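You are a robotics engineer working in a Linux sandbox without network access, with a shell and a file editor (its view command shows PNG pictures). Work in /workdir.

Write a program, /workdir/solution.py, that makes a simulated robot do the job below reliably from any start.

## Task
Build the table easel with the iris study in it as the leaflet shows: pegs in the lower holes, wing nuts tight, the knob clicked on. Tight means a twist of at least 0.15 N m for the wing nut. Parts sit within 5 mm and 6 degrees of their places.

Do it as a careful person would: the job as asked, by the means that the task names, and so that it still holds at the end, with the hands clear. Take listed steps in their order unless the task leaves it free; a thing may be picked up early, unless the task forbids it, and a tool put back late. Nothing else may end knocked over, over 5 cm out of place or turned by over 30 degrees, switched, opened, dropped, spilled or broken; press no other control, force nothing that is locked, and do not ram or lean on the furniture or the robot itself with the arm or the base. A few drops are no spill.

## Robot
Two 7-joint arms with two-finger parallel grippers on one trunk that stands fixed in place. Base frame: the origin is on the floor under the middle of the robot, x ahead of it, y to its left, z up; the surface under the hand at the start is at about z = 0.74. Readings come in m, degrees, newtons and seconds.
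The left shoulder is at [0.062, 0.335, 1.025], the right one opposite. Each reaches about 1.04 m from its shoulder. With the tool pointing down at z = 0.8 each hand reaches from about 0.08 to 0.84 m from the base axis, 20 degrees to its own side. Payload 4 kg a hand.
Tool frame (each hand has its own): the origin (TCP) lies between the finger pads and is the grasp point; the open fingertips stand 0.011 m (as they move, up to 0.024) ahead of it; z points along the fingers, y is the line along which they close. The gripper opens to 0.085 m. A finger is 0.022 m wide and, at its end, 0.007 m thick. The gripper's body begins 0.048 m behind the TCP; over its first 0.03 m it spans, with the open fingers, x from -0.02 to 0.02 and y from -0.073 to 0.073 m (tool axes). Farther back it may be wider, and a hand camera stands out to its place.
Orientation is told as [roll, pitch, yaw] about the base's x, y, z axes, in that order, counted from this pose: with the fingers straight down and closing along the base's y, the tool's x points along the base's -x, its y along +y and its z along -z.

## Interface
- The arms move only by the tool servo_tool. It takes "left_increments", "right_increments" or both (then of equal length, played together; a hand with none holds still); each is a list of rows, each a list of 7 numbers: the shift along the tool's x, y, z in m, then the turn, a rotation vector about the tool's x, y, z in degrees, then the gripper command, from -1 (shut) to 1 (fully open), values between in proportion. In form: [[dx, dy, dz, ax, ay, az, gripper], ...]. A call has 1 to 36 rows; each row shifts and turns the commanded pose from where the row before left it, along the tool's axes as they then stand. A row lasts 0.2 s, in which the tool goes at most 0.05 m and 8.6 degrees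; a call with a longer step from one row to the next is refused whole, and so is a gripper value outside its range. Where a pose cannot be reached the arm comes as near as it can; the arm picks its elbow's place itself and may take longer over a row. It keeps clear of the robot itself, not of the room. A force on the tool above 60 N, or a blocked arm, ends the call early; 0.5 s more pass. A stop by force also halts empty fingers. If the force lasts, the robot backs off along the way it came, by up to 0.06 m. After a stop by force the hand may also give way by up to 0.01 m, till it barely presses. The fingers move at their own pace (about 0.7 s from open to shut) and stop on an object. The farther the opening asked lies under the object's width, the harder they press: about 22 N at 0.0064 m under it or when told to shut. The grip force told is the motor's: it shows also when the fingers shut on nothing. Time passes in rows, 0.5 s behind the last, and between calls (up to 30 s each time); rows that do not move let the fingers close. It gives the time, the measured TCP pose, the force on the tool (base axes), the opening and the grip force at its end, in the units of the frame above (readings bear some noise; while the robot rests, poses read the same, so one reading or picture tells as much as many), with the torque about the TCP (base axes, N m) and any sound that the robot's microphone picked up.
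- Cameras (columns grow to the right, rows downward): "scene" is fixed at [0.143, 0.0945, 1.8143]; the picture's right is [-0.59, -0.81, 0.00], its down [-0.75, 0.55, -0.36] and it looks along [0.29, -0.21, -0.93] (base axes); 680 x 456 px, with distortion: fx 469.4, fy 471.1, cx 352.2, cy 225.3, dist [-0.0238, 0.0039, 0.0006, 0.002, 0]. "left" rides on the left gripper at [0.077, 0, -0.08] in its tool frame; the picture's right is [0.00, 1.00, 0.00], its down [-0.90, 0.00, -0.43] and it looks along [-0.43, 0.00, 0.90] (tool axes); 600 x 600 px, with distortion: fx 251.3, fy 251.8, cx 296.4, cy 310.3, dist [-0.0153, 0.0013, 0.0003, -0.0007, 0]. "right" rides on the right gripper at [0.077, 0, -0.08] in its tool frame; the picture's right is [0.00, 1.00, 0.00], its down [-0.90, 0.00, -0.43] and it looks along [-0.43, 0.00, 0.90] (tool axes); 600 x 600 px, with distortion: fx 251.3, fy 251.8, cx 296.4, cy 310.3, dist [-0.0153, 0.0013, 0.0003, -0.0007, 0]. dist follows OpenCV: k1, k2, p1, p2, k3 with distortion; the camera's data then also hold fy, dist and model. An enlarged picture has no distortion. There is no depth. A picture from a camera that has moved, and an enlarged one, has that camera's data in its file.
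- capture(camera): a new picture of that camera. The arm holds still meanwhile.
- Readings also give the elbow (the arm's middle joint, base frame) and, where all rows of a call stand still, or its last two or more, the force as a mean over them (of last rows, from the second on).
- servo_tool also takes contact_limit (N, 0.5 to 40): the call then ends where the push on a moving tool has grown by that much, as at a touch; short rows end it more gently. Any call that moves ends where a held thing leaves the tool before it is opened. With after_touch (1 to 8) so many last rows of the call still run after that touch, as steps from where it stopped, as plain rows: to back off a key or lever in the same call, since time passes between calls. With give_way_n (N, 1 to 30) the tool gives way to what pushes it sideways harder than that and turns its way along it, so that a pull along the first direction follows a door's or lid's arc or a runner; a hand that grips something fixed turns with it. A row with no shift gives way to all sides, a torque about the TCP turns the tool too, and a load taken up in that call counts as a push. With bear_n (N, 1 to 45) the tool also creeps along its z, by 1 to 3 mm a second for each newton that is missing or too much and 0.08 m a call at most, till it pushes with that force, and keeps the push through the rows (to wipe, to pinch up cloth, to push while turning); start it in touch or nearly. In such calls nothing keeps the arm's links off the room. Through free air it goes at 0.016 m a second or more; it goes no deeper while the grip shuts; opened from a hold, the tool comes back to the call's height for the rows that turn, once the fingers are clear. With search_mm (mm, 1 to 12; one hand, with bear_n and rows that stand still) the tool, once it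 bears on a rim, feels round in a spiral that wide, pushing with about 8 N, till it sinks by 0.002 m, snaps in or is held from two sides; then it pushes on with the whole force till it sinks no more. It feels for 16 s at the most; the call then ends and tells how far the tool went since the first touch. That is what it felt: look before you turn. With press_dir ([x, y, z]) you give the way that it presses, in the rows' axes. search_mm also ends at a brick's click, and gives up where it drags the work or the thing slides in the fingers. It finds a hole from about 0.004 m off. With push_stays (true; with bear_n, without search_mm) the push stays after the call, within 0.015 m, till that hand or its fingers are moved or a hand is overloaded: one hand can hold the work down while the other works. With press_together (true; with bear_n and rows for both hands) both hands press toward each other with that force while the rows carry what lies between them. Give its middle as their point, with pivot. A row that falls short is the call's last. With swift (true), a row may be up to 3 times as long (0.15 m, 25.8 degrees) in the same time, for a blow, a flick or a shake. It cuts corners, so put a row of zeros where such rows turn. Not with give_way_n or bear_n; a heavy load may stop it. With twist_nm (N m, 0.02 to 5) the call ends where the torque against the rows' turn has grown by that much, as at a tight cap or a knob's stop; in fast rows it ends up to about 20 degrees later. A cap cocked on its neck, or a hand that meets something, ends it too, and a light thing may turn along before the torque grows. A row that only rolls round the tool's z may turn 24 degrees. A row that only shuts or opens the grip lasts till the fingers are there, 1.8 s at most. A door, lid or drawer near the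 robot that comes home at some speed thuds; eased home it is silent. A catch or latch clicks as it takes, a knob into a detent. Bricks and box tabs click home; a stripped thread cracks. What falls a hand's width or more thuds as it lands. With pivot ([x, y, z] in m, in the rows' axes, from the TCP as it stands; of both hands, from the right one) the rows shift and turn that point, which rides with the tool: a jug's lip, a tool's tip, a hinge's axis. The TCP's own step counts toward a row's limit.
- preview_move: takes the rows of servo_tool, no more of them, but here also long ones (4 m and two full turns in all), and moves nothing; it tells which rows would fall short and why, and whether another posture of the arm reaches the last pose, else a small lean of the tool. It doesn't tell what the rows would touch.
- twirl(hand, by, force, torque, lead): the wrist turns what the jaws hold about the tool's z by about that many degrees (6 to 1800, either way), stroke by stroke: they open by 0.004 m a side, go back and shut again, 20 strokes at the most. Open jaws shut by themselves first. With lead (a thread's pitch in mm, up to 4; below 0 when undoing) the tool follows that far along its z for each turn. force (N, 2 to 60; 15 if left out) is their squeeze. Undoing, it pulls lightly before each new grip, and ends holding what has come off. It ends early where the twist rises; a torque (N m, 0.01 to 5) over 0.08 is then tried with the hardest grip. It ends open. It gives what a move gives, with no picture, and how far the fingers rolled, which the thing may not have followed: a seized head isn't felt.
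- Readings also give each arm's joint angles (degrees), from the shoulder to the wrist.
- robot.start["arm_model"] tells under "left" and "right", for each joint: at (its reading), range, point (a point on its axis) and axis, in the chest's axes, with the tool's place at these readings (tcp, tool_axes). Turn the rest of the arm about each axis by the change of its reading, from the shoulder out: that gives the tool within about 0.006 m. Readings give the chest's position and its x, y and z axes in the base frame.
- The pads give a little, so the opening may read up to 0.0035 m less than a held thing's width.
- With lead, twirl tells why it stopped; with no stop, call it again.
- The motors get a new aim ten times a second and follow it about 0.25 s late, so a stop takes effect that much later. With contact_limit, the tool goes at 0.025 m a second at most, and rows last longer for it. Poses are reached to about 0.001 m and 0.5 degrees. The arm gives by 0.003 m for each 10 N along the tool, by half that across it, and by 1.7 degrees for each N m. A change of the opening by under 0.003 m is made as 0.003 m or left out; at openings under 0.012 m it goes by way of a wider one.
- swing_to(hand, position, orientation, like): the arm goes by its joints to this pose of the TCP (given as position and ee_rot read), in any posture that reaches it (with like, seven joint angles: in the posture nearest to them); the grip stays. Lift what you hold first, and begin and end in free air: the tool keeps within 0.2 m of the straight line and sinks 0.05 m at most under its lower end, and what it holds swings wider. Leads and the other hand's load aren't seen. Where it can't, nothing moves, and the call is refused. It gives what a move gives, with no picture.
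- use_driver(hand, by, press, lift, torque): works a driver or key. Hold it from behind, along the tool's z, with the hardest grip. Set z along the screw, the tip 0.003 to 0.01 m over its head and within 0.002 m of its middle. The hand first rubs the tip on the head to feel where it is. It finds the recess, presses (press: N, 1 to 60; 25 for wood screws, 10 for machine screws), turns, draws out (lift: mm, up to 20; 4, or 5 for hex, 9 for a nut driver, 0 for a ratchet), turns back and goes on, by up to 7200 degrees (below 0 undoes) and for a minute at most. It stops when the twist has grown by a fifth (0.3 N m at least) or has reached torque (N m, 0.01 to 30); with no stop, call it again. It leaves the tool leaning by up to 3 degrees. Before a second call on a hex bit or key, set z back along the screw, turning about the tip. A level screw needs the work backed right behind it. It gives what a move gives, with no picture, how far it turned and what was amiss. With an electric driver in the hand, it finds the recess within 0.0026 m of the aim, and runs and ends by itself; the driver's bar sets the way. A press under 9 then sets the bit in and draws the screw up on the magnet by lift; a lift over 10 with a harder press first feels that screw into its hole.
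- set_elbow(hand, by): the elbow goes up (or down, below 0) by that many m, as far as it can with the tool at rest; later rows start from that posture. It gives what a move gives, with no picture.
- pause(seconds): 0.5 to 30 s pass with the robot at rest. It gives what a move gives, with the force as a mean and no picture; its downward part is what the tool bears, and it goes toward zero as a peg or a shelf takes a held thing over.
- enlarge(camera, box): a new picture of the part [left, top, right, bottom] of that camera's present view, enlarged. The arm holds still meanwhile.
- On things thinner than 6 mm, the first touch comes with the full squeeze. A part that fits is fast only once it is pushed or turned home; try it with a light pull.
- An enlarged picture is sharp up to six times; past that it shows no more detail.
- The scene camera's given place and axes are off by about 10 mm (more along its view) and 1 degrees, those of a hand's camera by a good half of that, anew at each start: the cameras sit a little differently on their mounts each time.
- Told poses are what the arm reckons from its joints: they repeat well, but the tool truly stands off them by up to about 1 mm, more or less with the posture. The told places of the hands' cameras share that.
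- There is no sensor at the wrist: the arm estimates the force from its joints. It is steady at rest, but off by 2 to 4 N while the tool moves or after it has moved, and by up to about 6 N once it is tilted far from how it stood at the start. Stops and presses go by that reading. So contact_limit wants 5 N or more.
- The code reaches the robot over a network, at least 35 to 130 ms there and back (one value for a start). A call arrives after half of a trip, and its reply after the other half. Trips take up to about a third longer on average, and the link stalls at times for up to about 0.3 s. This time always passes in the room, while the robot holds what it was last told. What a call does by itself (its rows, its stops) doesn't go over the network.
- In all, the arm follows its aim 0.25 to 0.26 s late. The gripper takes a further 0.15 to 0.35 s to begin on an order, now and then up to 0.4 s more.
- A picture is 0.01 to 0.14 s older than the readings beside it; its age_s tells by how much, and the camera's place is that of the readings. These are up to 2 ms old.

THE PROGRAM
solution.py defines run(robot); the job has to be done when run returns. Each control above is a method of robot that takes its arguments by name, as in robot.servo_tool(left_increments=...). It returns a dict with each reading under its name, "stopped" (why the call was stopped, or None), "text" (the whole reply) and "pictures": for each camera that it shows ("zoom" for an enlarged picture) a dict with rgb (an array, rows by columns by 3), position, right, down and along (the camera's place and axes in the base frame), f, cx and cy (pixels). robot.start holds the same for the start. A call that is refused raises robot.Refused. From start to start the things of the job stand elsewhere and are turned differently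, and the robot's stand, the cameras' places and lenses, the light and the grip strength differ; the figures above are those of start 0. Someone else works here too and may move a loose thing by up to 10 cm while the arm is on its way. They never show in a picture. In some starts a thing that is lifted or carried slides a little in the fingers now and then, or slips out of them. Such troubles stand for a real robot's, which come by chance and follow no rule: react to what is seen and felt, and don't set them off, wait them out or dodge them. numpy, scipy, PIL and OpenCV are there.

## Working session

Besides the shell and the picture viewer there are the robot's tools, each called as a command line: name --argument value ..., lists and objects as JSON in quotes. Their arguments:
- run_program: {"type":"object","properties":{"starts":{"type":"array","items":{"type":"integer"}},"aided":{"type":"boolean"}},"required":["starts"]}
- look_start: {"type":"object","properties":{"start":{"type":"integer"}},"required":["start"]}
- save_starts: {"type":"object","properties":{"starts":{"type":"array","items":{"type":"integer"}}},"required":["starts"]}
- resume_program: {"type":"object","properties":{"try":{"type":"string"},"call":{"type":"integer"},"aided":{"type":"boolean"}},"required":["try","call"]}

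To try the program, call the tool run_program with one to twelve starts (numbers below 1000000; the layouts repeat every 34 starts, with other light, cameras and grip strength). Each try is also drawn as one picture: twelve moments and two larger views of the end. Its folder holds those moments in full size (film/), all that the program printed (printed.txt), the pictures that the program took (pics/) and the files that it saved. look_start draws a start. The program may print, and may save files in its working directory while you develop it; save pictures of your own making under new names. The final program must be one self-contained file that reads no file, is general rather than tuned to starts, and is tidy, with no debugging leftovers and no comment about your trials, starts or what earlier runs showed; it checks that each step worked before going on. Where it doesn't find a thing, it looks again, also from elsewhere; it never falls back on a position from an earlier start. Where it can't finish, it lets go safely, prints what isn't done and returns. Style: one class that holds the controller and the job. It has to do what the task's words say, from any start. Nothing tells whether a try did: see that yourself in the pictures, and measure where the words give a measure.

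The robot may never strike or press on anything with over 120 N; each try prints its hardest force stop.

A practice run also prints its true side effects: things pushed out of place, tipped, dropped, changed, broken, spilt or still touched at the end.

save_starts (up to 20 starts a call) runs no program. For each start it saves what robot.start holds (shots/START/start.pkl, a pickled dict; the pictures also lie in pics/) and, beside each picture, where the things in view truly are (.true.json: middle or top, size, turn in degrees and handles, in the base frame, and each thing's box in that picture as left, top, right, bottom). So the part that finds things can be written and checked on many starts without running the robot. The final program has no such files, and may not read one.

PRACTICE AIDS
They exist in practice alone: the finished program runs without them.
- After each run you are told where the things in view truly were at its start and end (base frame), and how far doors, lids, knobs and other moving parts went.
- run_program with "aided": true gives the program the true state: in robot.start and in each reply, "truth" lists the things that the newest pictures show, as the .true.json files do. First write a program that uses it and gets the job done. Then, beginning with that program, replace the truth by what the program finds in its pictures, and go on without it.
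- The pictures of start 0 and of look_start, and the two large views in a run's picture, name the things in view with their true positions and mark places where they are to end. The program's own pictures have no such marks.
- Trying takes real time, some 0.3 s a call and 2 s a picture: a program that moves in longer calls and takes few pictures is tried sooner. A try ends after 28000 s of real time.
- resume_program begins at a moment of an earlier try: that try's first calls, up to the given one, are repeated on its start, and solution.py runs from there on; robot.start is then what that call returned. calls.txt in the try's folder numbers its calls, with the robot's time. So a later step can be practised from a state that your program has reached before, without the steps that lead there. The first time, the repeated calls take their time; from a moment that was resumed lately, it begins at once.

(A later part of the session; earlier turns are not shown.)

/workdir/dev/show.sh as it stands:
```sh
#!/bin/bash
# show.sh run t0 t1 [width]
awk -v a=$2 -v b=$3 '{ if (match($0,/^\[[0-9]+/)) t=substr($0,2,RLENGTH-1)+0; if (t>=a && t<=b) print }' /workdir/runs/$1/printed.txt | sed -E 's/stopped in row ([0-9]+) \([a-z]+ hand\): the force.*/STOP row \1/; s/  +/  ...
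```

```bash
cd /workdir; cat src/q_calib.py dev/aid.py dev/log.py
```

```text
    def viewpoint(self, hands, point, distance, unlike=(), slants=(0, 20, 40)):
        """A hand, and a free pose and posture for it, that shows a point well from that far; None if there is none.

        The tool is turned by 80 degrees at least from the poses in unlike.
        """
        best = Record(cost=np.inf)
        for hand in hands:
            sight = hand.camera[:3, :3] @ unit((0, -0.3, 1))
            tools, costs = [], []
            for slant, yaw in itertools.product(slants, range(0, 360, 30)):
                for side in range(0, 360, 45) if slant else (0,):
                    tool = turn((np.cos(np.radians(side)), np.sin(np.radians(side)), 0), slant) @ turn('z', yaw)
                    tool = tool @ frame(FINGERS_DOWN)
                    tool[:3, 3] = point - tool[:3, :3] @ (hand.camera[:3, 3] + sight * distance)
                    if all(apart(tool, pose)[1] >= 80 for pose in unlike):
                        tools.append(tool)
                        costs.append(slant / 25)
            if not tools:
                continue
            tools = np.array(tools)
            joints = postures(hand.arm, tools)
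            cost = strain(hand.arm, joints) + np.abs(np.nan_to_num(joints) - self.joints(hand)).max(2) / 120
            boxes = placed(hand_boxes(WIDE_OPEN), tools)
            free = (clearance(boxes, self.obstacles(hand.load)) > 0.03) & (lowest(boxes) > self.height + 0.03)
            cost += np.where(free, costs, np.inf)[:, None]
            i, k = np.unravel_index(cost.argmin(), cost.shape)
            if cost[i, k] < best.cost:
                best = Record(cost=cost[i, k], hand=hand, pose=tools[i], joints=joints[i, k])
        return best if np.isfinite(best.cost) else None

    def look_around(self, hands, point, distance, slants=((0, 20, 40),)):
        """Views of a point from above, one for each set of slants, each from another side."""
        views, poses = [], []
        for choice in slants:
            spot = self.viewpoint(hands, point, distance, poses, choice)
            if spot is None:
                continue
            poses.append(spot.pose)
            try:
                self.bring(spot.hand, spot.pose, spot.joints)
            except Trouble as trouble:
                print(f'A look is left out: {trouble}.')
                continue
            if spot.hand.opening < 0.06:
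                self.set_jaws(spot.hand, WIDE_OPEN)
            camera = spot.pose @ spot.hand.camera
            views.append(self.picture(spot.hand, apply(camera, [(-0.7, -1.0, 1), (0.7, 0.4, 1)]), 0))
        return views

    def displacement(self, view, parts):
        """How far from their places, all alike, the parts appear in a view."""
        offsets = plane_grid(np.zeros(3), 0.075, 0.0025).reshape(-1, 3)
        stuffs = {tone: foreground(view, tone, (), self.height) for tone in {part.sort.tone for part in parts}}
        scores = -np.linalg.norm(offsets, axis=1)
        for part in parts:
            outline = outline_of(part.sort, part.pose)
            seen = apply(inverse(view.pose), outline.points + offsets[:, None, None])
            scores += np.nan_to_num(contrasts(look_up(view, stuffs[part.sort.tone], seen))) @ outline.weights
        return offsets[scores > scores.max() - 0.03 * len(parts)].mean(0)

    def calibrate(self, views, rough):
        """Fits together how the cameras sit on their mounts and where the loose parts lie."""
        parts = [part for part in self.loose() if not part.sort.small]
        cameras = [hand for hand in (None, *self.hands) if any(view.hand is hand for view in views)]
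        spreads = [s for hand in cameras for s in np.array([6, 6, 12, 10, 10, 10]) * (MM if hand else 2 * MM)]
        spreads += [s for view in views for s in ([0.0003] * 3 + [0.0006] * 3 if view.hand else [1e-6] * 6)]
        spreads += [0.02, 0.02, 0.03] + [0.003, 0.003, 0.05] * len(parts)
        middles = [self.centre(part) for part in parts]
        mounts, poses = {}, {}

        def arrange(numbers):
            sixes, threes = np.split(numbers, [6 * (len(cameras) + len(views))])
            sixes, threes = sixes.reshape(-1, 6), threes.reshape(-1, 3)
            common = about(np.mean(middles, 0), nudge((*threes[0, :2], 0, 0, 0, threes[0, 2])))
            for part, middle, (x, y, yaw) in zip(parts, middles, threes[1:]):
                poses[id(part)] = common @ about(middle, nudge((x, y, 0, 0, 0, yaw))) @ part.pose
            for hand, six in zip(cameras, sixes):
                mounts[id(hand)] = (hand.mount if hand else self.scene_mount) @ nudge(six)
            eyes = [view.told @ nudge(six) @ mounts[id(view.hand)] for view, six in zip(views, sixes[len(cameras):])]
            return [(part, views[i], eyes[i], part.sort.form, poses[id(part)]) for i, part in pairs]

        def others(part, _):
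            return [(each.sort.form.solids, poses[id(each)], -0.0004) for each in parts
                    if each is not part and np.linalg.norm(each.pose[:3, 3] - part.pose[:3, 3]) < 0.25]

        pairs = [(i, part) for i, view in enumerate(views) for part in parts
                 if len(edge_samples(view, part.sort.form, part.pose).uv) > 12]
        start = np.zeros(len(spreads))
        for i, view in enumerate(views if rough else (), len(cameras)):
            start[6 * i:6 * i + 3] = -self.displacement(view, parts) @ view.told[:3, :3]
        result = fit(arrange, spreads, [10, 8, 6, 4, 3, 2][0 if rough else 3:], others, start)
        arrange(result.numbers)
        for part in parts:
            part.pose = poses[id(part)]
        for hand in filter(None, cameras):
            hand.mount = mounts[id(hand)]
        self.scene_mount = mounts.get(id(None), self.scene_mount)
        for view in views:
            view.pose, view.maps = view.told @ mounts[id(view.hand)], {}
        return result

# ---- dev aids
import json,pickle,time,os
TRUE_NAMES={'weighted easel sole':'sole','easel foot':'foot','easel upright':'upright','ledge peg':'peg','picture ledge':'ledge','top rail':'rail','easel mast':'mast','iris study':'study','picture clamp':'clamp','brush trough':'trough','wing nut':'nut','mast knob':'knob'}
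def true_things(s):
    t={}
    for c in ('scene','left','right'):
        for k in json.load(open(f'/workdir/shots/{s}/pics/000_{c}.true.json'))['things']:
            t[(k['name'],tuple(k['centre']))]=k
    return list(t.values())
def true_pose(k):
    n=TRUE_NAMES[k['name']]; R=turn('z',k['yaw'])
    if k['tilt']>45: R=R@(turn('y',-90) if n=='mast' else turn('x',-90 if n=='upright' else 90))
    T=R.copy(); T[:3,3]=np.array(k['centre'])-R[:3,:3]@KINDS[n].form.middle
    T[2,3]+=.74+.006*(n=='study')-apply(T,corners(KINDS[n].form.bounds))[:,2].min()
    return n,T
def true_parts(s):
    return [Record(name=n,sort=KINDS[n],pose=T,step=None) for n,T in map(true_pose,true_things(s))]
class FakeRobot:
    class Refused(Exception): pass
    def __init__(s,n): s.start=pickle.load(open(f'/workdir/shots/{n}/start.pkl','rb'))
def tdesc(T):
    return f"({T[0,3]:.3f},{T[1,3]:.3f},{T[2,3]:.3f}) tilt {np.degrees(np.arccos(np.clip(-T[2,2],-1,1))):.0f} dir {heading(T[:3,2]):.0f} camup {T[2,0]:.1f}"
def draw_fit(view,items,result=None,label=''):
    im=view.image[:,:,::-1].copy()
    for form,T,oth in items:
        s=edge_samples(view,form,T,oth,gap=5)
        if not len(s.uv): continue
        off,st=edge_matches(view,s,2); ok=((np.abs(off)<1.5)&(st>0)).any(1)
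        for u,k in zip(s.uv,ok): cv2.circle(im,tuple(np.round(u*16).astype(int)),14,(0,255,0) if k else (255,0,255),-1,cv2.LINE_AA,4)
    cv2.putText(im,label,(4,im.shape[0]-6),0,.5,(0,255,255),1)
    return im
class _P(pickle.Pickler):
    def persistent_id(s,o):
        if type(o) is Record:
            for k,v in KINDS.items():
                if o is v: return ('kind',k)
                if o is v.form: return ('form',k)
            for i,v in enumerate(LEAFLET):
                if o is v: return ('step',i)
        if o is s.owner: return ('self',0)
class _U(pickle.Unpickler):
    def persistent_load(s,p): return {'kind':lambda k:KINDS[k],'form':lambda k:KINDS[k].form,'step':lambda i:LEAFLET[i],'self':lambda _:s.owner}[p[0]](p[1])
def dump_state(owner,f,extra=None):
    d={k:v for k,v in vars(owner).items() if k not in('robot','reply')}; d['reply']={k:v for k,v in owner.reply.items() if k not in('pictures','truth')}
    for v in [d.get('scene')]+[h.lens for h in d['hands']]:
        if hasattr(v,'slopes'): del v.slopes
    with open(f,'wb') as o: p=_P(o); p.owner=owner; p.dump((d,extra))
def load_state(owner,f):
    with open(f,'rb') as o: u=_U(o); u.owner=owner; d,extra=u.load()
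    vars(owner).update(d); return extra

import traceback,sys
np.set_printoptions(suppress=True,linewidth=220)
_fit=fit
LAST=[None]; T0=time.time()
def fit(arrange,spread,reaches,others,start=None):
    r=_fit(arrange,spread,reaches,others,start); r.sights=[(v,cam,f,T,others(k,v)) for k,v,cam,f,T in arrange(r.numbers)]; LAST[0]=r; return r
_Base=EaselBuilder
class EaselBuilder(_Base):
    calls=0; truth=(); resumed=False
    def __init__(s,robot):
        if 'arm_model' in robot.start and len(robot.start.get('pictures',{}))==3 and robot.start['time']<.1: super().__init__(robot)
        else:
            load_state(s,open('/workdir/dev/resume.txt').read().strip()); s.robot=robot; s.resumed=True
            if 'left_position' in robot.start: s.reply=robot.start
    def survey(s):
        if s.resumed: s.resumed=False; return
        try: s.tb(super().survey)
        finally:
            s.log('survey done; missing',[p.name for p in s.missing()],'mounts',*[np.r_[h.mount[:3,3]*1e3,np.degrees(rotation_vector(h.mount[:3,:3]))] for h in s.hands])
    def log(s,*a):
        print(f"[{s.reply['time']:.0f} #{s.calls}]",*[np.round(x,2) if isinstance(x,(np.ndarray,float)) else x for x in a])
    def call(s,control,**a):
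        s.calls+=1; r=super().call(control,**a)
        if 'truth' in r: s.truth=r['truth']
        extra=[l for l in r['text'].split('\n') if not l.startswith(('left_','right_','chest','time','left joints','right joints'))]
        if control not in('enlarge','capture') and (r['stopped'] or 'heard' in r['text'] or 'short' in r['text']):
            h=s.hands['right_increments' in a or a.get('hand')=='right']
            s.log('    call',control,[f.name for f in traceback.extract_stack()[-6:-1] if f.name not in('call','follow','go')][-3:],'F',s.reading(h,'force'),str(r['stopped'])[:70],re.findall('heard:[^\n]*',r['text']),[l[:200] for l in extra if 'short' in l])
        return r
    def draw(s,r,tag):
        views={id(v):v for v,*_ in r.sights}
        for i,v in enumerate(views.values()):
            old=v.pose; v.pose=next(c for vv,c,*_ in r.sights if vv is v)
            cv2.imwrite(f'f{s.calls:04d}_{tag}{i or ""}.jpg',draw_fit(v,[(f,T,o) for vv,_,f,T,o in r.sights if vv is v],label=f'{tag} t={s.reply["time"]:.0f} n={r.count} {r.share:.2f}'),[cv2.IMWRITE_JPEG_QUALITY,88]); v.pose=old
    def terr(s,p):
        c=s.centre(p); T=[(np.array(k['centre'])-c) for k in s.truth if TRUE_NAMES.get(k['name'])==p.name]
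        return min(T,key=np.linalg.norm)*1e3 if T else ''
    def advance(s):
        dump_state(s,f'state{s.calls}.pkl'); t=time.process_time()
        try: super().advance()
        except Trouble: raise
        except Exception: traceback.print_exc(file=sys.stdout); raise
    def choose_site(s):
        t=time.process_time(); super().choose_site(); s.log('site',s.site[:2,3],heading(s.site[:3,0]),'done',s.done,'cpu',time.process_time()-t)
    def plan(s):
        t=time.process_time(); m=super().plan()
        if m.tool is None: s.log('PLAN shove',m.part.name,m.hand.name,float(m.cost),tdesc(m.way[1]),tdesc(m.way[2])); return m
        s.log('PLAN',s.done,m.part.name,m.hand.name,'seat' if m.step else 'stage',float(m.cost),'w',round(m.width*1e3),tdesc(m.part.pose@m.tool),'|',tdesc(m.goal@m.tool),'cpu',time.process_time()-t); return m
    def rated(s,name,pose,views,sag=0.,without=None):
        g=super().rated(name,pose,views,sag,without); who=sys._getframe(1).f_code.co_name
        if who=='look_over':
            s.log('  look',name,'mark',g.mark,g.sighted,'share',float(g.share),'moved',(g.pose-pose)[:2,3]*1e3,apart(g.pose,pose)[1],'true',s.terr(g)); s.draw(LAST[0],'look_'+name)
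        elif who=='verify':
            s.vs.append(f"{name} {g.mark:.2f}" if g.sighted else f"({name} {g.share:.2f})")
        return g
    def verify(s,view,parts,least):
        s.vs=[]; super().verify(view,parts,least)
        if parts: s.log('  verify',view.camera,', '.join(s.vs))
    def detect(s,view,views,least,any_way=False,sag=0.):
        before=s.missing(); t=time.process_time(); super().detect(view,views,least,any_way,sag)
        new=[p for p in before if p.pose is not None]
        if before and (new or any_way): s.log('  detect',view.camera,least,[(p.name,np.round(s.centre(p),3).tolist()) for p in new],'cpu',time.process_time()-t)
    def lose(s,p):
        if sys._getframe(1).f_code.co_name!='survey': s.log('  LOSE',p.name,sys._getframe(1).f_code.co_name)
        super().lose(p)
    def calibrate(s,views,rough):
        r=super().calibrate(views,rough); s.log('calibrate',r.count,float(r.share)); return r
    def check_hold(s,h,*a):
        old=h.hold; v=super().check_hold(h,*a); d=old@inverse(h.hold); d=h.hold@inverse(old)
        s.log('  hold',bool(v),s.rr.count,float(s.rr.share),'slid',(apply(h.hold,h.load.sort.form.middle)-apply(old,h.load.sort.form.middle))*1e3,np.degrees(rotation_vector(d[:3,:3])),'true',s.terr(h.load)); s.draw(s.rr,'hold_'+h.load.name); return v
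    def refit(s,views,parts,*a):
        s.rr=super().refit(views,parts,*a)
        if sys._getframe(1).f_code.co_name!='check_hold': s.log('  easel',s.rr.count,float(s.rr.share),s.rr.numbers*1e3); s.draw(s.rr,'easel')
        return s.rr
    def measure(s,m,*a):
        r=super().measure(m,*a); off=inverse(s.target(m.step)@m.step.seat@m.turn)@m.part.pose; R=(m.step.seat@m.turn)[:3,:3]
        s.log('  meas',sys._getframe(1).f_code.co_name,'off',R@off[:3,3]*1e3,R@np.degrees(rotation_vector(off[:3,:3])),'part',np.array(r.seen[id(m.part)]),'mates',*[np.array(r.seen[id(s.parts[n])]) for n,_ in m.step.mates],'F',s.reading(m.hand,'force')); s.draw(r,'meas_'+m.part.name); return r
    def peek(s,m):
        s.log('  insight',np.linalg.eigvalsh(s.insight(m,m.hand.aim)).ravel()); super().peek(m)
    def push(s,h,pose):
        left=super().push(h,pose)
        if left>.0015: s.log('  push',sys._getframe(1).f_code.co_name,'left',left*1e3,'F',s.reading(h,'force'))
        return left
    def is_seated(s,views):
        ok=super().is_seated(views); p=s.built()[-1]; st=LEAFLET[s.done-1]; d=inverse(s.site@st.seat)@p.pose
        s.log('  seated',ok,p.name,np.array(LAST[0].seen[id(p)]),st.seat[:3,:3]@d[:3,3]*1e3,np.degrees(rotation_vector(d[:3,:3])),'true',s.terr(p)); s.draw(LAST[0],'seated_'+p.name); return ok
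    def see_from_above(s,h,p,d):
        try: z=super().see_from_above(h,p,d); s.log('  above',p.name,np.array(LAST[0].seen[id(p)]),z*1e3,LAST[0].numbers[:4]*1e3,'true',s.terr(p)); return z
        finally: s.draw(LAST[0],'above_'+p.name)
    def twist(s,h,rows,**o):
        st=super().twist(h,rows,**o)
        s.log('    twist',round(st[0]),'q7',float(s.joints(h)[6]),'sq',float(s.reading(h,'gripper_force')),'open',float(s.reading(h,'opening'))*1e3,'T',s.reading(h,'wrist_torque')); return st
    def follow(s,h,poses,**o):
        st=super().follow(h,poses,**o); d,a=apart(s.tool(h),poses[-1])
        if not st and (d>.003 or a>2): s.log('    OFF',[f.name for f in traceback.extract_stack()[-5:-1]],d*1e3,a,'F',s.reading(h,'force'),s.joints(h),s.reply['text'].split('\n')[0][:200])
        return st
    def swing(s,h,pose,joints,splits=2):
        s.log('    swing',splits,h.name,np.round(s.joints(h)),'->',np.round(joints),'load' if h.load else ''); super().swing(h,pose,joints,splits)
    def tb(s,f,*a):
        try: return f(*a)
        except Trouble: raise
        except Exception: traceback.print_exc(file=sys.stdout); raise
    def review(s): s.log('REVIEW'); s.tb(super().review)
    def back_off(s): s.tb(super().back_off)
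    def finish(s):
        dump_state(s,f'state{s.calls}.pkl'); super().finish(); s.log('END cpu',time.process_time(),'wall',time.time()-T0,'MB',__import__('resource').getrusage(0).ru_maxrss//1024)
```

```bash
cd /workdir; for s in 3 6 8 11; do echo "== $s"; grep -nE "^With|^While|^Not done|^The easel|END" runs/041_start$s/printed.txt | cut -c1-150; done
```

```text
== 3
236:With 11 parts in place: the nut is not seen in its seat.
253:With 11 parts in place: the nut has rolled.
261:With 11 parts in place: the easel is not where it was.
277:With 11 parts in place: the nut did not come between the fingers.
289:With 11 parts in place: the nut did not come between the fingers.
302:With 11 parts in place: the nut has rolled.
311:With 11 parts in place: the nut did not come between the fingers.
333:With 11 parts in place: the nut slipped out of the fingers.
359:With 11 parts in place: the nut is not to be found.
380:With 11 parts in place: the nut is not to be found.
381:Not done: nut, mast, study, clamp, knob.
382:[1022 #616] END cpu 107.71 wall 1336.81 MB 577
== 6
169:With 7 parts in place: the trough slipped out of the fingers.
172:With 7 parts in place: there is no way to bring the trough to its seat.
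175:With 7 parts in place: there is no way to bring the trough to its seat.
178:With 7 parts in place: there is no way to bring the trough to its seat.
184:With 7 parts in place: there is no way to bring the trough to its seat.
199:With 7 parts in place: there is no way to bring the trough to its seat.
269:With 10 parts in place: the easel is not where it was.
274:With 10 parts in place: the nut has rolled.
290:With 10 parts in place: the nut has rolled.
356:With 11 parts in place: the nut has rolled.
366:With 11 parts in place: the nut did not come between the fingers.
437:With 12 parts in place: the nut is not seen in its seat.
498:With 12 parts in place: the mast does not go into its seat.
606:With 15 parts in place: the knob does not go into its seat.
666:With 15 parts in place: the knob does not go into its seat.
719:With 15 parts in place: the knob does not go into its seat.
769:The easel is built.
770:[1890 #1202] END cpu 188.2 wall 3304.45 MB 598
== 8
133:With 4 parts in place: the upright is not where it was.
298:With 10 parts in place: the easel is not where it was.
308:With 10 parts in place: the nut has rolled.
328:With 10 parts in place: the nut has rolled.
338:With 10 parts in place: the nut did not come between the fingers.
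355:With 10 parts in place: swing_to was refused: it found no way there; nothing moved.
374:With 10 parts in place: the nut has rolled.
386:With 10 parts in place: the nut did not come between the fingers.
445:With 10 parts in place: the nut does not go into its seat.
462:With 10 parts in place: the nut did not come between the fingers.
470:With 10 parts in place: the nut has rolled.
471:Not done: nut, nut, mast, study, clamp, knob.
472:[1143 #684] END cpu 104.33 wall 1422.34 MB 593
== 11
130:With 4 parts in place: the easel is not where it was.
208:With 5 parts in place: the peg does not go into its seat.
271:With 8 parts in place: the ledge did not come between the fingers.
391:With 11 parts in place: there is no way to bring the nut to its seat.
397:With 11 parts in place: there is no way to bring the nut to its seat.
420:With 11 parts in place: the nut is not to be found.
424:With 11 parts in place: there is no way to bring the nut to its seat.
427:With 11 parts in place: there is no way to bring the nut to its seat.
447:With 11 parts in place: the nut is not to be found.
451:With 11 parts in place: there is no way to bring the nut to its seat.
454:With 11 parts in place: there is no way to bring the nut to its seat.
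478:With 11 parts in place: the nut is not to be found.
482:With 11 parts in place: there is no way to bring the nut to its seat.
483:Not done: nut, mast, study, clamp, knob.
484:[1354 #761] END cpu 193.28 wall 1717.75 MB 618
```

```bash
cd /workdir; grep -E "PLAN" runs/041_start3/printed.txt | cut -c1-170 | head -60
```

```text
[37 #19] PLAN 0 foot right stage 1.11 w 72 (0.486,0.094,0.777) tilt 15 dir 134 camup -0.3 | (0.594,-0.272,0.777) tilt 15 dir 40 camup -0.3 cpu 1.98
[86 #34] PLAN 0 clamp right stage 0.52 w 52 (0.571,-0.061,0.762) tilt 0 dir -102 camup 0.0 | (0.620,-0.100,0.762) tilt 0 dir -130 camup 0.0 cpu 1.43
[105 #48] PLAN 0 sole right seat 0.88 w 50 (0.626,0.004,0.765) tilt 15 dir 135 camup -0.3 | (0.515,0.017,0.765) tilt 15 dir 120 camup -0.3 cpu 0.32
[124 #62] PLAN 1 foot right seat 0.36 w 72 (0.593,-0.272,0.777) tilt 15 dir 40 camup -0.3 | (0.481,0.076,0.777) tilt 15 dir 120 camup -0.3 cpu 0.64
[151 #84] PLAN 2 foot right seat 0.38 w 72 (0.719,-0.093,0.777) tilt 15 dir -45 camup 0.3 | (0.538,-0.024,0.777) tilt 15 dir -60 camup 0.3 cpu 1.06
[176 #105] PLAN 3 upright left seat 2.0 w 18 (0.481,0.183,0.769) tilt 30 dir -136 camup 0.5 | (0.458,0.077,0.865) tilt 60 dir 30 camup -0.9 cpu 1.48
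[209 #127] PLAN 4 upright right stage 2.77 w 18 (0.787,-0.158,0.768) tilt 15 dir 45 camup 0.3 | (0.682,-0.176,0.768) tilt 15 dir -110 camup 0.3 cpu 1.08
[241 #143] PLAN 4 upright right seat 2.28 w 18 (0.672,-0.202,0.764) tilt 60 dir 70 camup 0.9 | (0.533,-0.044,0.875) tilt 30 dir 31 camup -0.5 cpu 0.12
[296 #188] PLAN 5 peg right seat 2.66 w 14 (0.501,-0.120,0.768) tilt 15 dir 60 camup -0.3 | (0.455,0.063,0.829) tilt 33 dir 93 camup -0.2 cpu 0.74
[331 #214] PLAN 6 peg right seat 2.17 w 14 (0.547,-0.160,0.768) tilt 15 dir 80 camup -0.3 | (0.526,-0.059,0.828) tilt 33 dir 92 camup -0.2 cpu 0.61
[360 #240] PLAN 7 trough left seat 1.17 w 34 (0.381,0.237,0.765) tilt 0 dir 45 camup -0.0 | (0.442,0.011,0.785) tilt 0 dir -165 camup -0.0 cpu 0.89
[409 #268] PLAN 8 ledge right stage 6.47 w 41 (0.888,-0.172,0.776) tilt 30 dir 18 camup 0.5 | (0.725,-0.088,0.776) tilt 30 dir -30 camup 0.5 cpu 0.79
[441 #285] PLAN 8 ledge right seat 2.49 w 58 (0.656,-0.235,0.764) tilt 30 dir 60 camup -0.5 | (0.546,-0.057,0.842) tilt 30 dir 121 camup -0.5 cpu 0.14
[479 #310] PLAN 9 rail right seat 1.07 w 28 (0.751,-0.324,0.766) tilt 0 dir 103 camup -0.0 | (0.499,0.045,0.956) tilt 0 dir -123 camup 0.0 cpu 0.66
[508 #336] PLAN 10 nut left seat 2.26 w 34 (0.390,-0.027,0.764) tilt 0 dir 27 camup 0.0 | (0.484,0.102,0.961) tilt 90 dir -120 camup 1.0 cpu 0.77
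[710 #427] PLAN 11 nut right stage 4.7 w 9 (0.738,0.026,0.771) tilt 30 dir 76 camup 0.5 | (0.563,-0.185,0.771) tilt 30 dir 80 camup 0.5 cpu 0.73
[733 #442] PLAN 11 nut right seat 2.09 w 33 (0.554,-0.181,0.764) tilt 0 dir 151 camup 0.0 | (0.544,-0.056,0.961) tilt 90 dir 105 camup 1.0 cpu 0.03
[769 #463] PLAN 11 nut right seat 5.23 w 33 (0.554,-0.181,0.764) tilt 0 dir 162 camup 0.0 | (0.530,-0.063,0.962) tilt 90 dir 113 camup 1.0 cpu 0.55
[789 #473] PLAN 11 nut right seat 3.21 w 33 (0.595,-0.201,0.764) tilt 0 dir 114 camup -0.0 | (0.528,-0.063,0.962) tilt 90 dir 107 camup 1.0 cpu 0.03
[807 #483] PLAN 11 nut right stage 4.59 w 9 (0.599,-0.196,0.771) tilt 12 dir 57 camup 0.2 | (0.554,-0.182,0.771) tilt 30 dir 60 camup 0.5 cpu 0.27
[825 #497] PLAN 11 nut right seat 6.26 w 33 (0.562,-0.182,0.764) tilt 0 dir 51 camup 0.0 | (0.528,-0.063,0.962) tilt 90 dir 107 camup 1.0 cpu 0.03
[840 #507] PLAN 11 nut right seat 1.8 w 34 (0.577,-0.194,0.765) tilt 45 dir 123 camup -0.7 | (0.509,-0.035,0.970) tilt 45 dir -40 camup 0.7 cpu 0.06
```

```bash
cd /workdir; dev/show.sh 041_start3 505 880 190
```

```text
[505 #332] push drive left 2.81 F [-0.1 0.5 3.6]
[505 #333] meas drive off [-0.21 0.29 0.35] [0.13 -0.15 -0.02] part [214. 0.9] mates [0. 0.] [9. 1.] F [-0.1 0.5 3.6]
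[508 #336] seated True rail [176. 0.99] [0.4 0.18 0.57] [0.03 -0.19 -0.01] true [1.03 -1.12 -0.45]
[508 #336] PLAN 10 nut left seat 2.26 w 34 (0.390,-0.027,0.764) tilt 0 dir 27 camup 0.0 | (0.484,0.102,0.961) tilt 90 dir -120 camup 1.0 cpu 0.77
[514 #337] swing 2 right [-106. 17. -85. 90. 17. 89. 110.] -> [-59. 3. -20. 91. 1. 86. 129.] 
[518 #338] swing 2 left [-79. 12. -78. 90. 12. 88. 116.] -> [47. 25. 0. 75. -0. 80. -50.] 
[529 #341] look nut mark 0.9 True share 0.84 moved [-0.24 -0.43] 1.45 true [1.81 0.21 -0.5 ]
[529 #341] look nut mark 0.7 True share 0.52 moved [-0.31 -0.27] 3.38 true [1.87 0.35 -0.5 ]
[529 #341] look nut mark 0.76 True share 0.61 moved [-0.33 -0.44] 0.21 true [1.9 0.02 -0.5 ]
[542 #348] hold True 107 0.82 slid [0.29 0.03 0.22] [-0.03 1.36 0.07] true [0.1 0.68 0.99]
[542 #348] easel 87 0.93 [1.94 0.46 -0.12 5.95]
[544 #350] meas approach off [0.33 0.92 12.67] [-0.11 -0.04 0.33] part [114. 0.85] mates [18. 0.61] F [-0.2 -2.1 2.9]
[544 #350] insight [3.98 36.21]
[548 #353] meas peek off [-140.02 -60.31 35.53] [-0.19 0.01 -0.29] part [69. 0.88] mates [11. 0.45] F [0.2 -2.3 3.2]
[551 #356] meas insert off [0.81 -0.94 11.66] [0.42 -0.04 0.01] part [112. 0.81] mates [18. 0.72] F [-2.2 -1.4 4.2]
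[556 #360] ['push', 'push'] F [-0.4 -0.6 4.6] STOP row 4
[556 #360] push drive left 2.14 F [-0.4 -0.6 4.6]
[556 #361] meas drive off [0.41 -0.71 0.12] [-0.57 -0.13 -0.04] part [111. 0.77] mates [7. 0.86] F [-0.4 -0.6 4.6]
[560 #364] seated True nut [12. 0.92] [-0.38 -1.08 -0.07] [-0.4 -0.23 29.05] true [0.17 0.49 0.89]
[570 #368] above nut [85. 0.82] 208.59 [0.35 0.18 0.86 -4.02] true [0.18 -0.43 -0.18]
[578 #372] twist 178 q7 -46.4 sq 0.9 open 17.7 T [-0.05 -0.15 -0.08]
[582 #373] twist -180 q7 78.9 sq 0.0 open 44.7 T [-0.05 -0.1 -0.11]
[582 #374] above nut [92. 0.84] 209.12 [0.3 -0.74 1.03 26.4 ] true [0.44 -0.25 -0.6 ]
[585 #376] twist 0 q7 78.8 sq 0.2 open 16.8 T [0.27 -0.39 -0.05]
[588 #377] twist 180 q7 -47.4 sq 0.1 open 16.8 T [0.51 -0.17 -0.03]
[594 #378] twist -180 q7 79.0 sq 0.2 open 16.8 T [0.16 -0.26 -0.03]
[597 #379] twist 180 q7 -47.4 sq 0.0 open 16.8 T [0.21 -0.15 0.06]
[601 #380] twist -180 q7 79.0 sq 0.1 open 16.8 T [0. -0.15 -0.12]
[605 #381] twist 180 q7 -47.4 sq 0.4 open 17.1 T [-0.12 -0.03 -0.04]
[610 #382] twist -180 q7 79.3 sq 0.1 open 17.1 T [0.2 -0.37 -0.03]
[613 #383] twist 180 q7 -47.1 sq 0.0 open 17.1 T [0.18 -0.53 -0.09]
[617 #384] twist -180 q7 79.1 sq 0.0 open 44.1 T [0.12 -0.46 -0.05]
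[617 #385] above nut [92. 0.87] 206.99 [0.25 -0.1 -0.14 4.73] true [0.1 -0.66 -0.29]
[619 #387] twist 0 q7 79.0 sq 0.2 open 17.1 T [0.2 -0.35 0.02]
[622 #388] twist 180 q7 -46.8 sq 0.8 open 17.1 T [0.1 -0.37 -0.04]
[627 #389] twist -180 q7 79.3 sq 0.1 open 17.1 T [0.07 -0.26 -0.03]
[630 #390] twist 180 q7 -47.3 sq 1.1 open 17.7 T [0.03 -0.37 -0.16]
[635 #391] twist -180 q7 79.1 sq 0.0 open 17.7 T [0.16 -0.23 -0.08]
[638 #392] twist 180 q7 -46.8 sq 0.0 open 17.7 T [0.4 -0.4 0.02]
[642 #393] twist -180 q7 77.9 sq 0.0 open 17.7 T [0.24 -0.19 -0.01]
[645 #394] twist 180 q7 -48.6 sq 0.1 open 17.7 T [0.03 -0.35 -0.12]
[649 #395] twist -180 q7 79.8 sq 0.0 open 44.4 T [0.22 -0.28 0. ]
[649 #396] above nut [92. 0.88] 204.89 [0.14 0.08 -0.1 5.86] true [-0.14 -0.72 -0.09]
[651 #398] twist 0 q7 79.6 sq 0.1 open 17.7 T [0.33 -0.38 0.07]
[654 #399] twist 180 q7 -46.8 sq 0.0 open 17.7 T [0.3 -0.19 -0.05]
[659 #400] twist -180 q7 78.0 sq 0.1 open 17.7 T [0.01 -0.3 -0.09]
[662 #401] twist 180 q7 -48.2 sq 0.8 open 17.7 T [0.15 -0.04 -0.04]
[667 #402] twist -180 q7 79.8 sq 0.1 open 16.8 T [-0.05 -0.34 -0.11]
[671 #403] twist 180 q7 -46.6 sq 0.1 open 16.8 T [0.07 -0.27 0. ]
[676 #404] twist -180 q7 78.6 sq 0.1 open 16.8 T [-0.02 -0.38 0.03]
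[678 #405] ['tighten', 'twist', 'twist'] F [0.2 0.4 -1. ] stopped in row 6 (right hand): the torque grew by the amount asked; th [] []
[678 #405] twist 79 q7 22.8 sq 2.4 open 14.5 T [0.08 -0.26 0.08]
[679 #407] twist 5 q7 17.8 sq 0.0 open 18.3 T [0.05 -0.26 -0.09]
[681 #408] twist 5 q7 14.2 sq 16.5 open 18.0 T [0.08 -0.3 0.35]
With 11 parts in place: the nut is not seen in its seat.
[683 #411] REVIEW
[690 #416] easel 1274 0.88 [-0.03 -3.95 -0.94 -44.95]
[690 #416] seated True nut [67. 0.51] [0.39 -0.43 -5.54] [0.07 -0.09 159.4 ] true [0.76 -0.26 0.71]
[702 #420] above nut [87. 0.49] 202.67 [0.02 -0.03 0.42 -6.32] true [0.23 0.41 -0.43]
[707 #424] ['tighten', 'twist', 'twist'] F [1.9 -1.8 0.8] stopped in row 3 (left hand): the torque grew by the amount asked; the [] []
[707 #424] twist 50 q7 61.2 sq 10.4 open 16.8 T [-0.04 0. 0.26]
[710 #427] above nut [79. 0.37] 202.01 [-0.03 -0.14 0.05 3.75] true [1.04 0.19 0.29]
[710 #427] PLAN 11 nut right stage 4.7 w 9 (0.738,0.026,0.771) tilt 30 dir 76 camup 0.5 | (0.563,-0.185,0.771) tilt 30 dir 80 camup 0.5 cpu 0.73
[718 #430] look nut mark 0.92 True share 0.93 moved [-0.46 -0.62] 0.46 true [1.6 0.98 -0.5 ]
[718 #430] look nut mark 0.69 True share 0.59 moved [-0.45 -0.6 ] 0.48 true [1.59 0.97 -0.5 ]
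[718 #430] look nut mark 0.89 True share 0.89 moved [-0.48 -0.63] 0.49 true [1.62 1. -0.5 ]
[727 #437] hold True 78 0.87 slid [-1.36 0.3 2.11] [-0.19 -3.28 -0.05] true [1.38 1.36 2.75]
[733 #442] look nut mark 0.78 True share 0.69 moved [-1.81 -1.54] 0.56 true [1.17 0.31 -0.5 ]
[733 #442] look nut mark 0.9 True share 0.89 moved [-1.8 -1.75] 1.06 true [1.15 0.44 -0.5 ]
[733 #442] look nut mark 0.73 True share 0.61 moved [-1.78 -1.58] 0.67 true [1.14 0.33 -0.5 ]
With 11 parts in place: the nut has rolled.
[733 #442] PLAN 11 nut right seat 2.09 w 33 (0.554,-0.181,0.764) tilt 0 dir 151 camup 0.0 | (0.544,-0.056,0.961) tilt 90 dir 105 camup 1.0 cpu 0.03
[736 #444] look nut mark 0.94 True share 0.9 moved [1.23 0.89] 0.72 true [-0.06 -0.34 -0.5 ]
[736 #444] look nut mark 0.71 True share 0.57 moved [1.21 0.66] 0.81 true [-0.09 -0.34 -0.5 ]
[736 #444] look nut mark 0.62 True share 0.37 moved [0.89 -0.21] 9.14 true [-0.12 -0.72 -0.5 ]
[749 #451] hold True 115 0.81 slid [-0.65 0.4 -0.55] [0.45 -0.85 -0.54] true [1.27 1.55 0.11]
[749 #451] easel 192 0.16 [0.12 -1.21 -0.29 2.14]
With 11 parts in place: the easel is not where it was.
[756 #453] hold True 229 0.76 slid [-0.34 0.07 0.28] [0.22 -0.39 0.05] true [-0.01 -0.09 -0.01]
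[762 #458] look nut mark 0.93 True share 0.88 moved [-1.44 -0.14] 0.14 true [-0. -0.5 -0.5]
[762 #458] look nut mark 0.71 True share 0.58 moved [-1.45 -0.34] 1.12 true [-0.02 -0.49 -0.5 ]
[762 #458] look nut mark 0.64 True share 0.39 moved [-1.61 -0.89] 8.89 true [-0.18 -1.1 -0.5 ]
[762 #458] REVIEW
[769 #463] easel 1194 0.77 [-1.94 1.33 0.27 -11.51]
[769 #463] seated True nut [85. 0.54] [0.67 0.01 -5.58] [-0.01 -0.04 -30.52] true [0.28 0.61 -0.34]
[769 #463] PLAN 11 nut right seat 5.23 w 33 (0.554,-0.181,0.764) tilt 0 dir 162 camup 0.0 | (0.530,-0.063,0.962) tilt 90 dir 113 camup 1.0 cpu 0.55
[777 #465] look nut mark 0.95 True share 0.91 moved [0.04 0.17] 0.13 true [-0.03 -0.65 -0.5 ]
[777 #465] look nut mark 0.7 True share 0.56 moved [0.01 -0.06] 1.27 true [-0.05 -0.64 -0.5 ]
[777 #465] look nut mark 0.63 True share 0.39 moved [0.12 -0.18] 7.81 true [-0.41 -1.49 -0.5 ]
[783 #469] OFF ['advance', 'advance', 'pick', 'set_jaws'] 8.56 0.74 F [-4. -4.9 13.2] [6.9 48.3 -16.2 90.5 18.5 44. 138.4]
[785 #470] OFF ['advance', 'advance', 'pick', 'set_jaws'] 7.85 0.73 F [-0.6 1.6 0.4] [6.9 48.4 -16.2 90.5 18.5 43.9 138.4]
[785 #470] LOSE nut pick
With 11 parts in place: the nut did not come between the fingers.
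[786 #471] OFF ['<genexpr>', 'push', 'push', 'go'] 7.33 0.67 F [0.6 -1. -0.1] [5.9 46.6 -18. 90.5 17.4 45.6 139.1]
[786 #471] push <genexpr> left 7.33 F [0.6 -1. -0.1]
[789 #473] detect right 0.72 [('nut', [0.59, -0.2, 0.746])] cpu 0.83
[789 #473] PLAN 11 nut right seat 3.21 w 33 (0.595,-0.201,0.764) tilt 0 dir 114 camup -0.0 | (0.528,-0.063,0.962) tilt 90 dir 107 camup 1.0 cpu 0.03
[795 #475] look nut mark 0.93 True share 0.91 moved [-0.9 -0.02] 1.69 true [1.56 -0.03 -0.5 ]
[795 #475] look nut mark 0.74 True share 0.61 moved [-1.02 -0.38] 0.25 true [1.61 0.04 -0.5 ]
[795 #475] look nut mark 0.64 True share 0.44 moved [-1.02 -0.99] 8.0 true [1.44 -0.54 -0.5 ]
[800 #479] OFF ['advance', 'advance', 'pick', 'set_jaws'] 9.59 0.61 F [-1.3 -4.7 12.6] [29. 52.2 28.3 83.9 -28.1 51.3 -6.8]
[802 #480] OFF ['advance', 'advance', 'pick', 'set_jaws'] 10.26 0.69 F [0.6 -0.5 -0.4] [29. 52. 28.3 84.1 -27.9 51.3 -6.8]
[802 #480] LOSE nut pick
With 11 parts in place: the nut did not come between the fingers.
[804 #481] OFF ['<genexpr>', 'push', 'push', 'go'] 10.25 0.53 F [-0.2 0. -2.3] [29.3 50.4 27.8 84.4 -27.8 52. -6.8]
[804 #481] push <genexpr> left 10.25 F [-0.2 0. -2.3]
[807 #483] detect right 0.72 [('nut', [0.601, -0.201, 0.746])] cpu 0.71
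[807 #483] PLAN 11 nut right stage 4.59 w 9 (0.599,-0.196,0.771) tilt 12 dir 57 camup 0.2 | (0.554,-0.182,0.771) tilt 30 dir 60 camup 0.5 cpu 0.27
[810 #485] look nut mark 0.63 True share 0.53 moved [-0.26 -1.39] 2.72 true [1.12 0.89 -0.5 ]
[810 #485] look nut mark 0.66 True share 0.51 moved [-0.5 -1.16] 3.24 true [1.33 0.59 -0.5 ]
[810 #485] look nut mark 0.55 True share 0.28 moved [-1.26 -0.84] 1.92 true [2.19 0.44 -0.5 ]
[819 #492] hold True 81 0.75 slid [-1.06 0.18 3.35] [0.04 1.45 -0.04] true [1.96 0.07 3.43]
[825 #497] look nut mark 0.76 True share 0.66 moved [-2.28 -0.06] 0.17 true [1.24 0.01 -0.5 ]
[825 #497] look nut mark 0.71 True share 0.53 moved [-1.68 0.89] 2.7 true [0.87 -0.56 -0.5 ]
[825 #497] look nut mark 0.89 True share 0.81 moved [-2.28 -0.04] 0.35 true [1.27 0.06 -0.5 ]
With 11 parts in place: the nut has rolled.
[825 #497] PLAN 11 nut right seat 6.26 w 33 (0.562,-0.182,0.764) tilt 0 dir 51 camup 0.0 | (0.528,-0.063,0.962) tilt 90 dir 107 camup 1.0 cpu 0.03
[828 #499] look nut mark 0.94 True share 0.91 moved [-0.26 0.68] 0.36 true [1.57 -0.57 -0.5 ]
[828 #499] look nut mark 0.74 True share 0.63 moved [-0.46 0.5 ] 1.59 true [1.61 -0.65 -0.5 ]
[828 #499] look nut mark 0.61 True share 0.4 moved [-0.77 -0.27] 9.36 true [1.42 -0.98 -0.5 ]
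[834 #503] OFF ['advance', 'advance', 'pick', 'set_jaws'] 8.03 0.33 F [-1.9 -2.5 12. ] [35.1 50.4 32. 90.6 -32.6 48.5 -21.1]
[836 #504] OFF ['advance', 'advance', 'pick', 'set_jaws'] 9.72 0.33 F [1. -0.7 1. ] [35.1 50.3 32. 90.5 -32.5 48.7 -21.2]
[836 #504] LOSE nut pick
With 11 parts in place: the nut did not come between the fingers.
[838 #505] OFF ['<genexpr>', 'push', 'push', 'go'] 9.55 0.23 F [-0.7 -1.2 -1.5] [35.4 48.7 32.2 90.9 -31.9 49.7 -21.6]
[838 #505] push <genexpr> left 9.55 F [-0.7 -1.2 -1.5]
[840 #507] detect right 0.72 [('nut', [0.569, -0.183, 0.746])] cpu 0.9
[840 #507] PLAN 11 nut right seat 1.8 w 34 (0.577,-0.194,0.765) tilt 45 dir 123 camup -0.7 | (0.509,-0.035,0.970) tilt 45 dir -40 camup 0.7 cpu 0.06
[840 #507] swing 2 right [36. 45. 34. 88. -29. 56. -24.] -> [-13. 64. -20. 59. -19. 85. -51.] 
[844 #509] look nut mark 0.51 True share 0.4 moved [0.54 -0.55] 0.15 true [0.14 1.01 -0.5 ]
[844 #509] look nut mark 0.42 True share 0.27 moved [0.37 -0.45] 1.86 true [0.05 0.73 -0.5 ]
[844 #509] look nut mark 0.45 True share 0.33 moved [0.59 0.21] 5.35 true [0.78 0.66 -0.5 ]
[856 #516] hold True 125 0.5 slid [-1.09 0.16 -0.52] [0.07 -19.49 0.11] true [1.83 -1.58 0.32]
[856 #516] easel 254 0.57 [-2.22 0.87 -0.36 3.06]
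[858 #518] meas approach off [-1.36 -0.37 12.4 ] [-0.31 0.19 -0.43] part [117. 0.47] mates [23. 0.91] F [-1.1 -0.4 0.3]
[858 #518] insight [0.01 6.12]
[860 #521] meas peek off [0.2 -0.31 35.53] [0.03 0.61 0.1 ] part [129. 0.5] mates [32. 0.62] F [-0.7 2.3 -0.7]
[863 #524] meas insert off [-0.61 -0.45 11.99] [0.03 0.16 0.12] part [116. 0.52] mates [26. 0.88] F [-0.3 0.2 1.2]
[868 #528] ['push', 'push'] F [-1.6 1.5 1.3] STOP row 4
[869 #529] ['push', 'push'] F [-0.9 3. 0.4] STOP row 2
[869 #529] push drive left 7.58 F [-0.9 3. 0.4]
[870 #531] meas drive off [-1.67 -1.01 10.63] [-0.02 -0.11 0.32] part [115. 0.47] mates [27. 0.93] F [-1.3 1.2 -1.7]
[874 #534] ['push', 'push'] F [-3.3 0.5 0.8] STOP row 4
[874 #534] LOSE nut feel_load
With 11 parts in place: the nut slipped out of the fingers.
[879 #537] REVIEW
```

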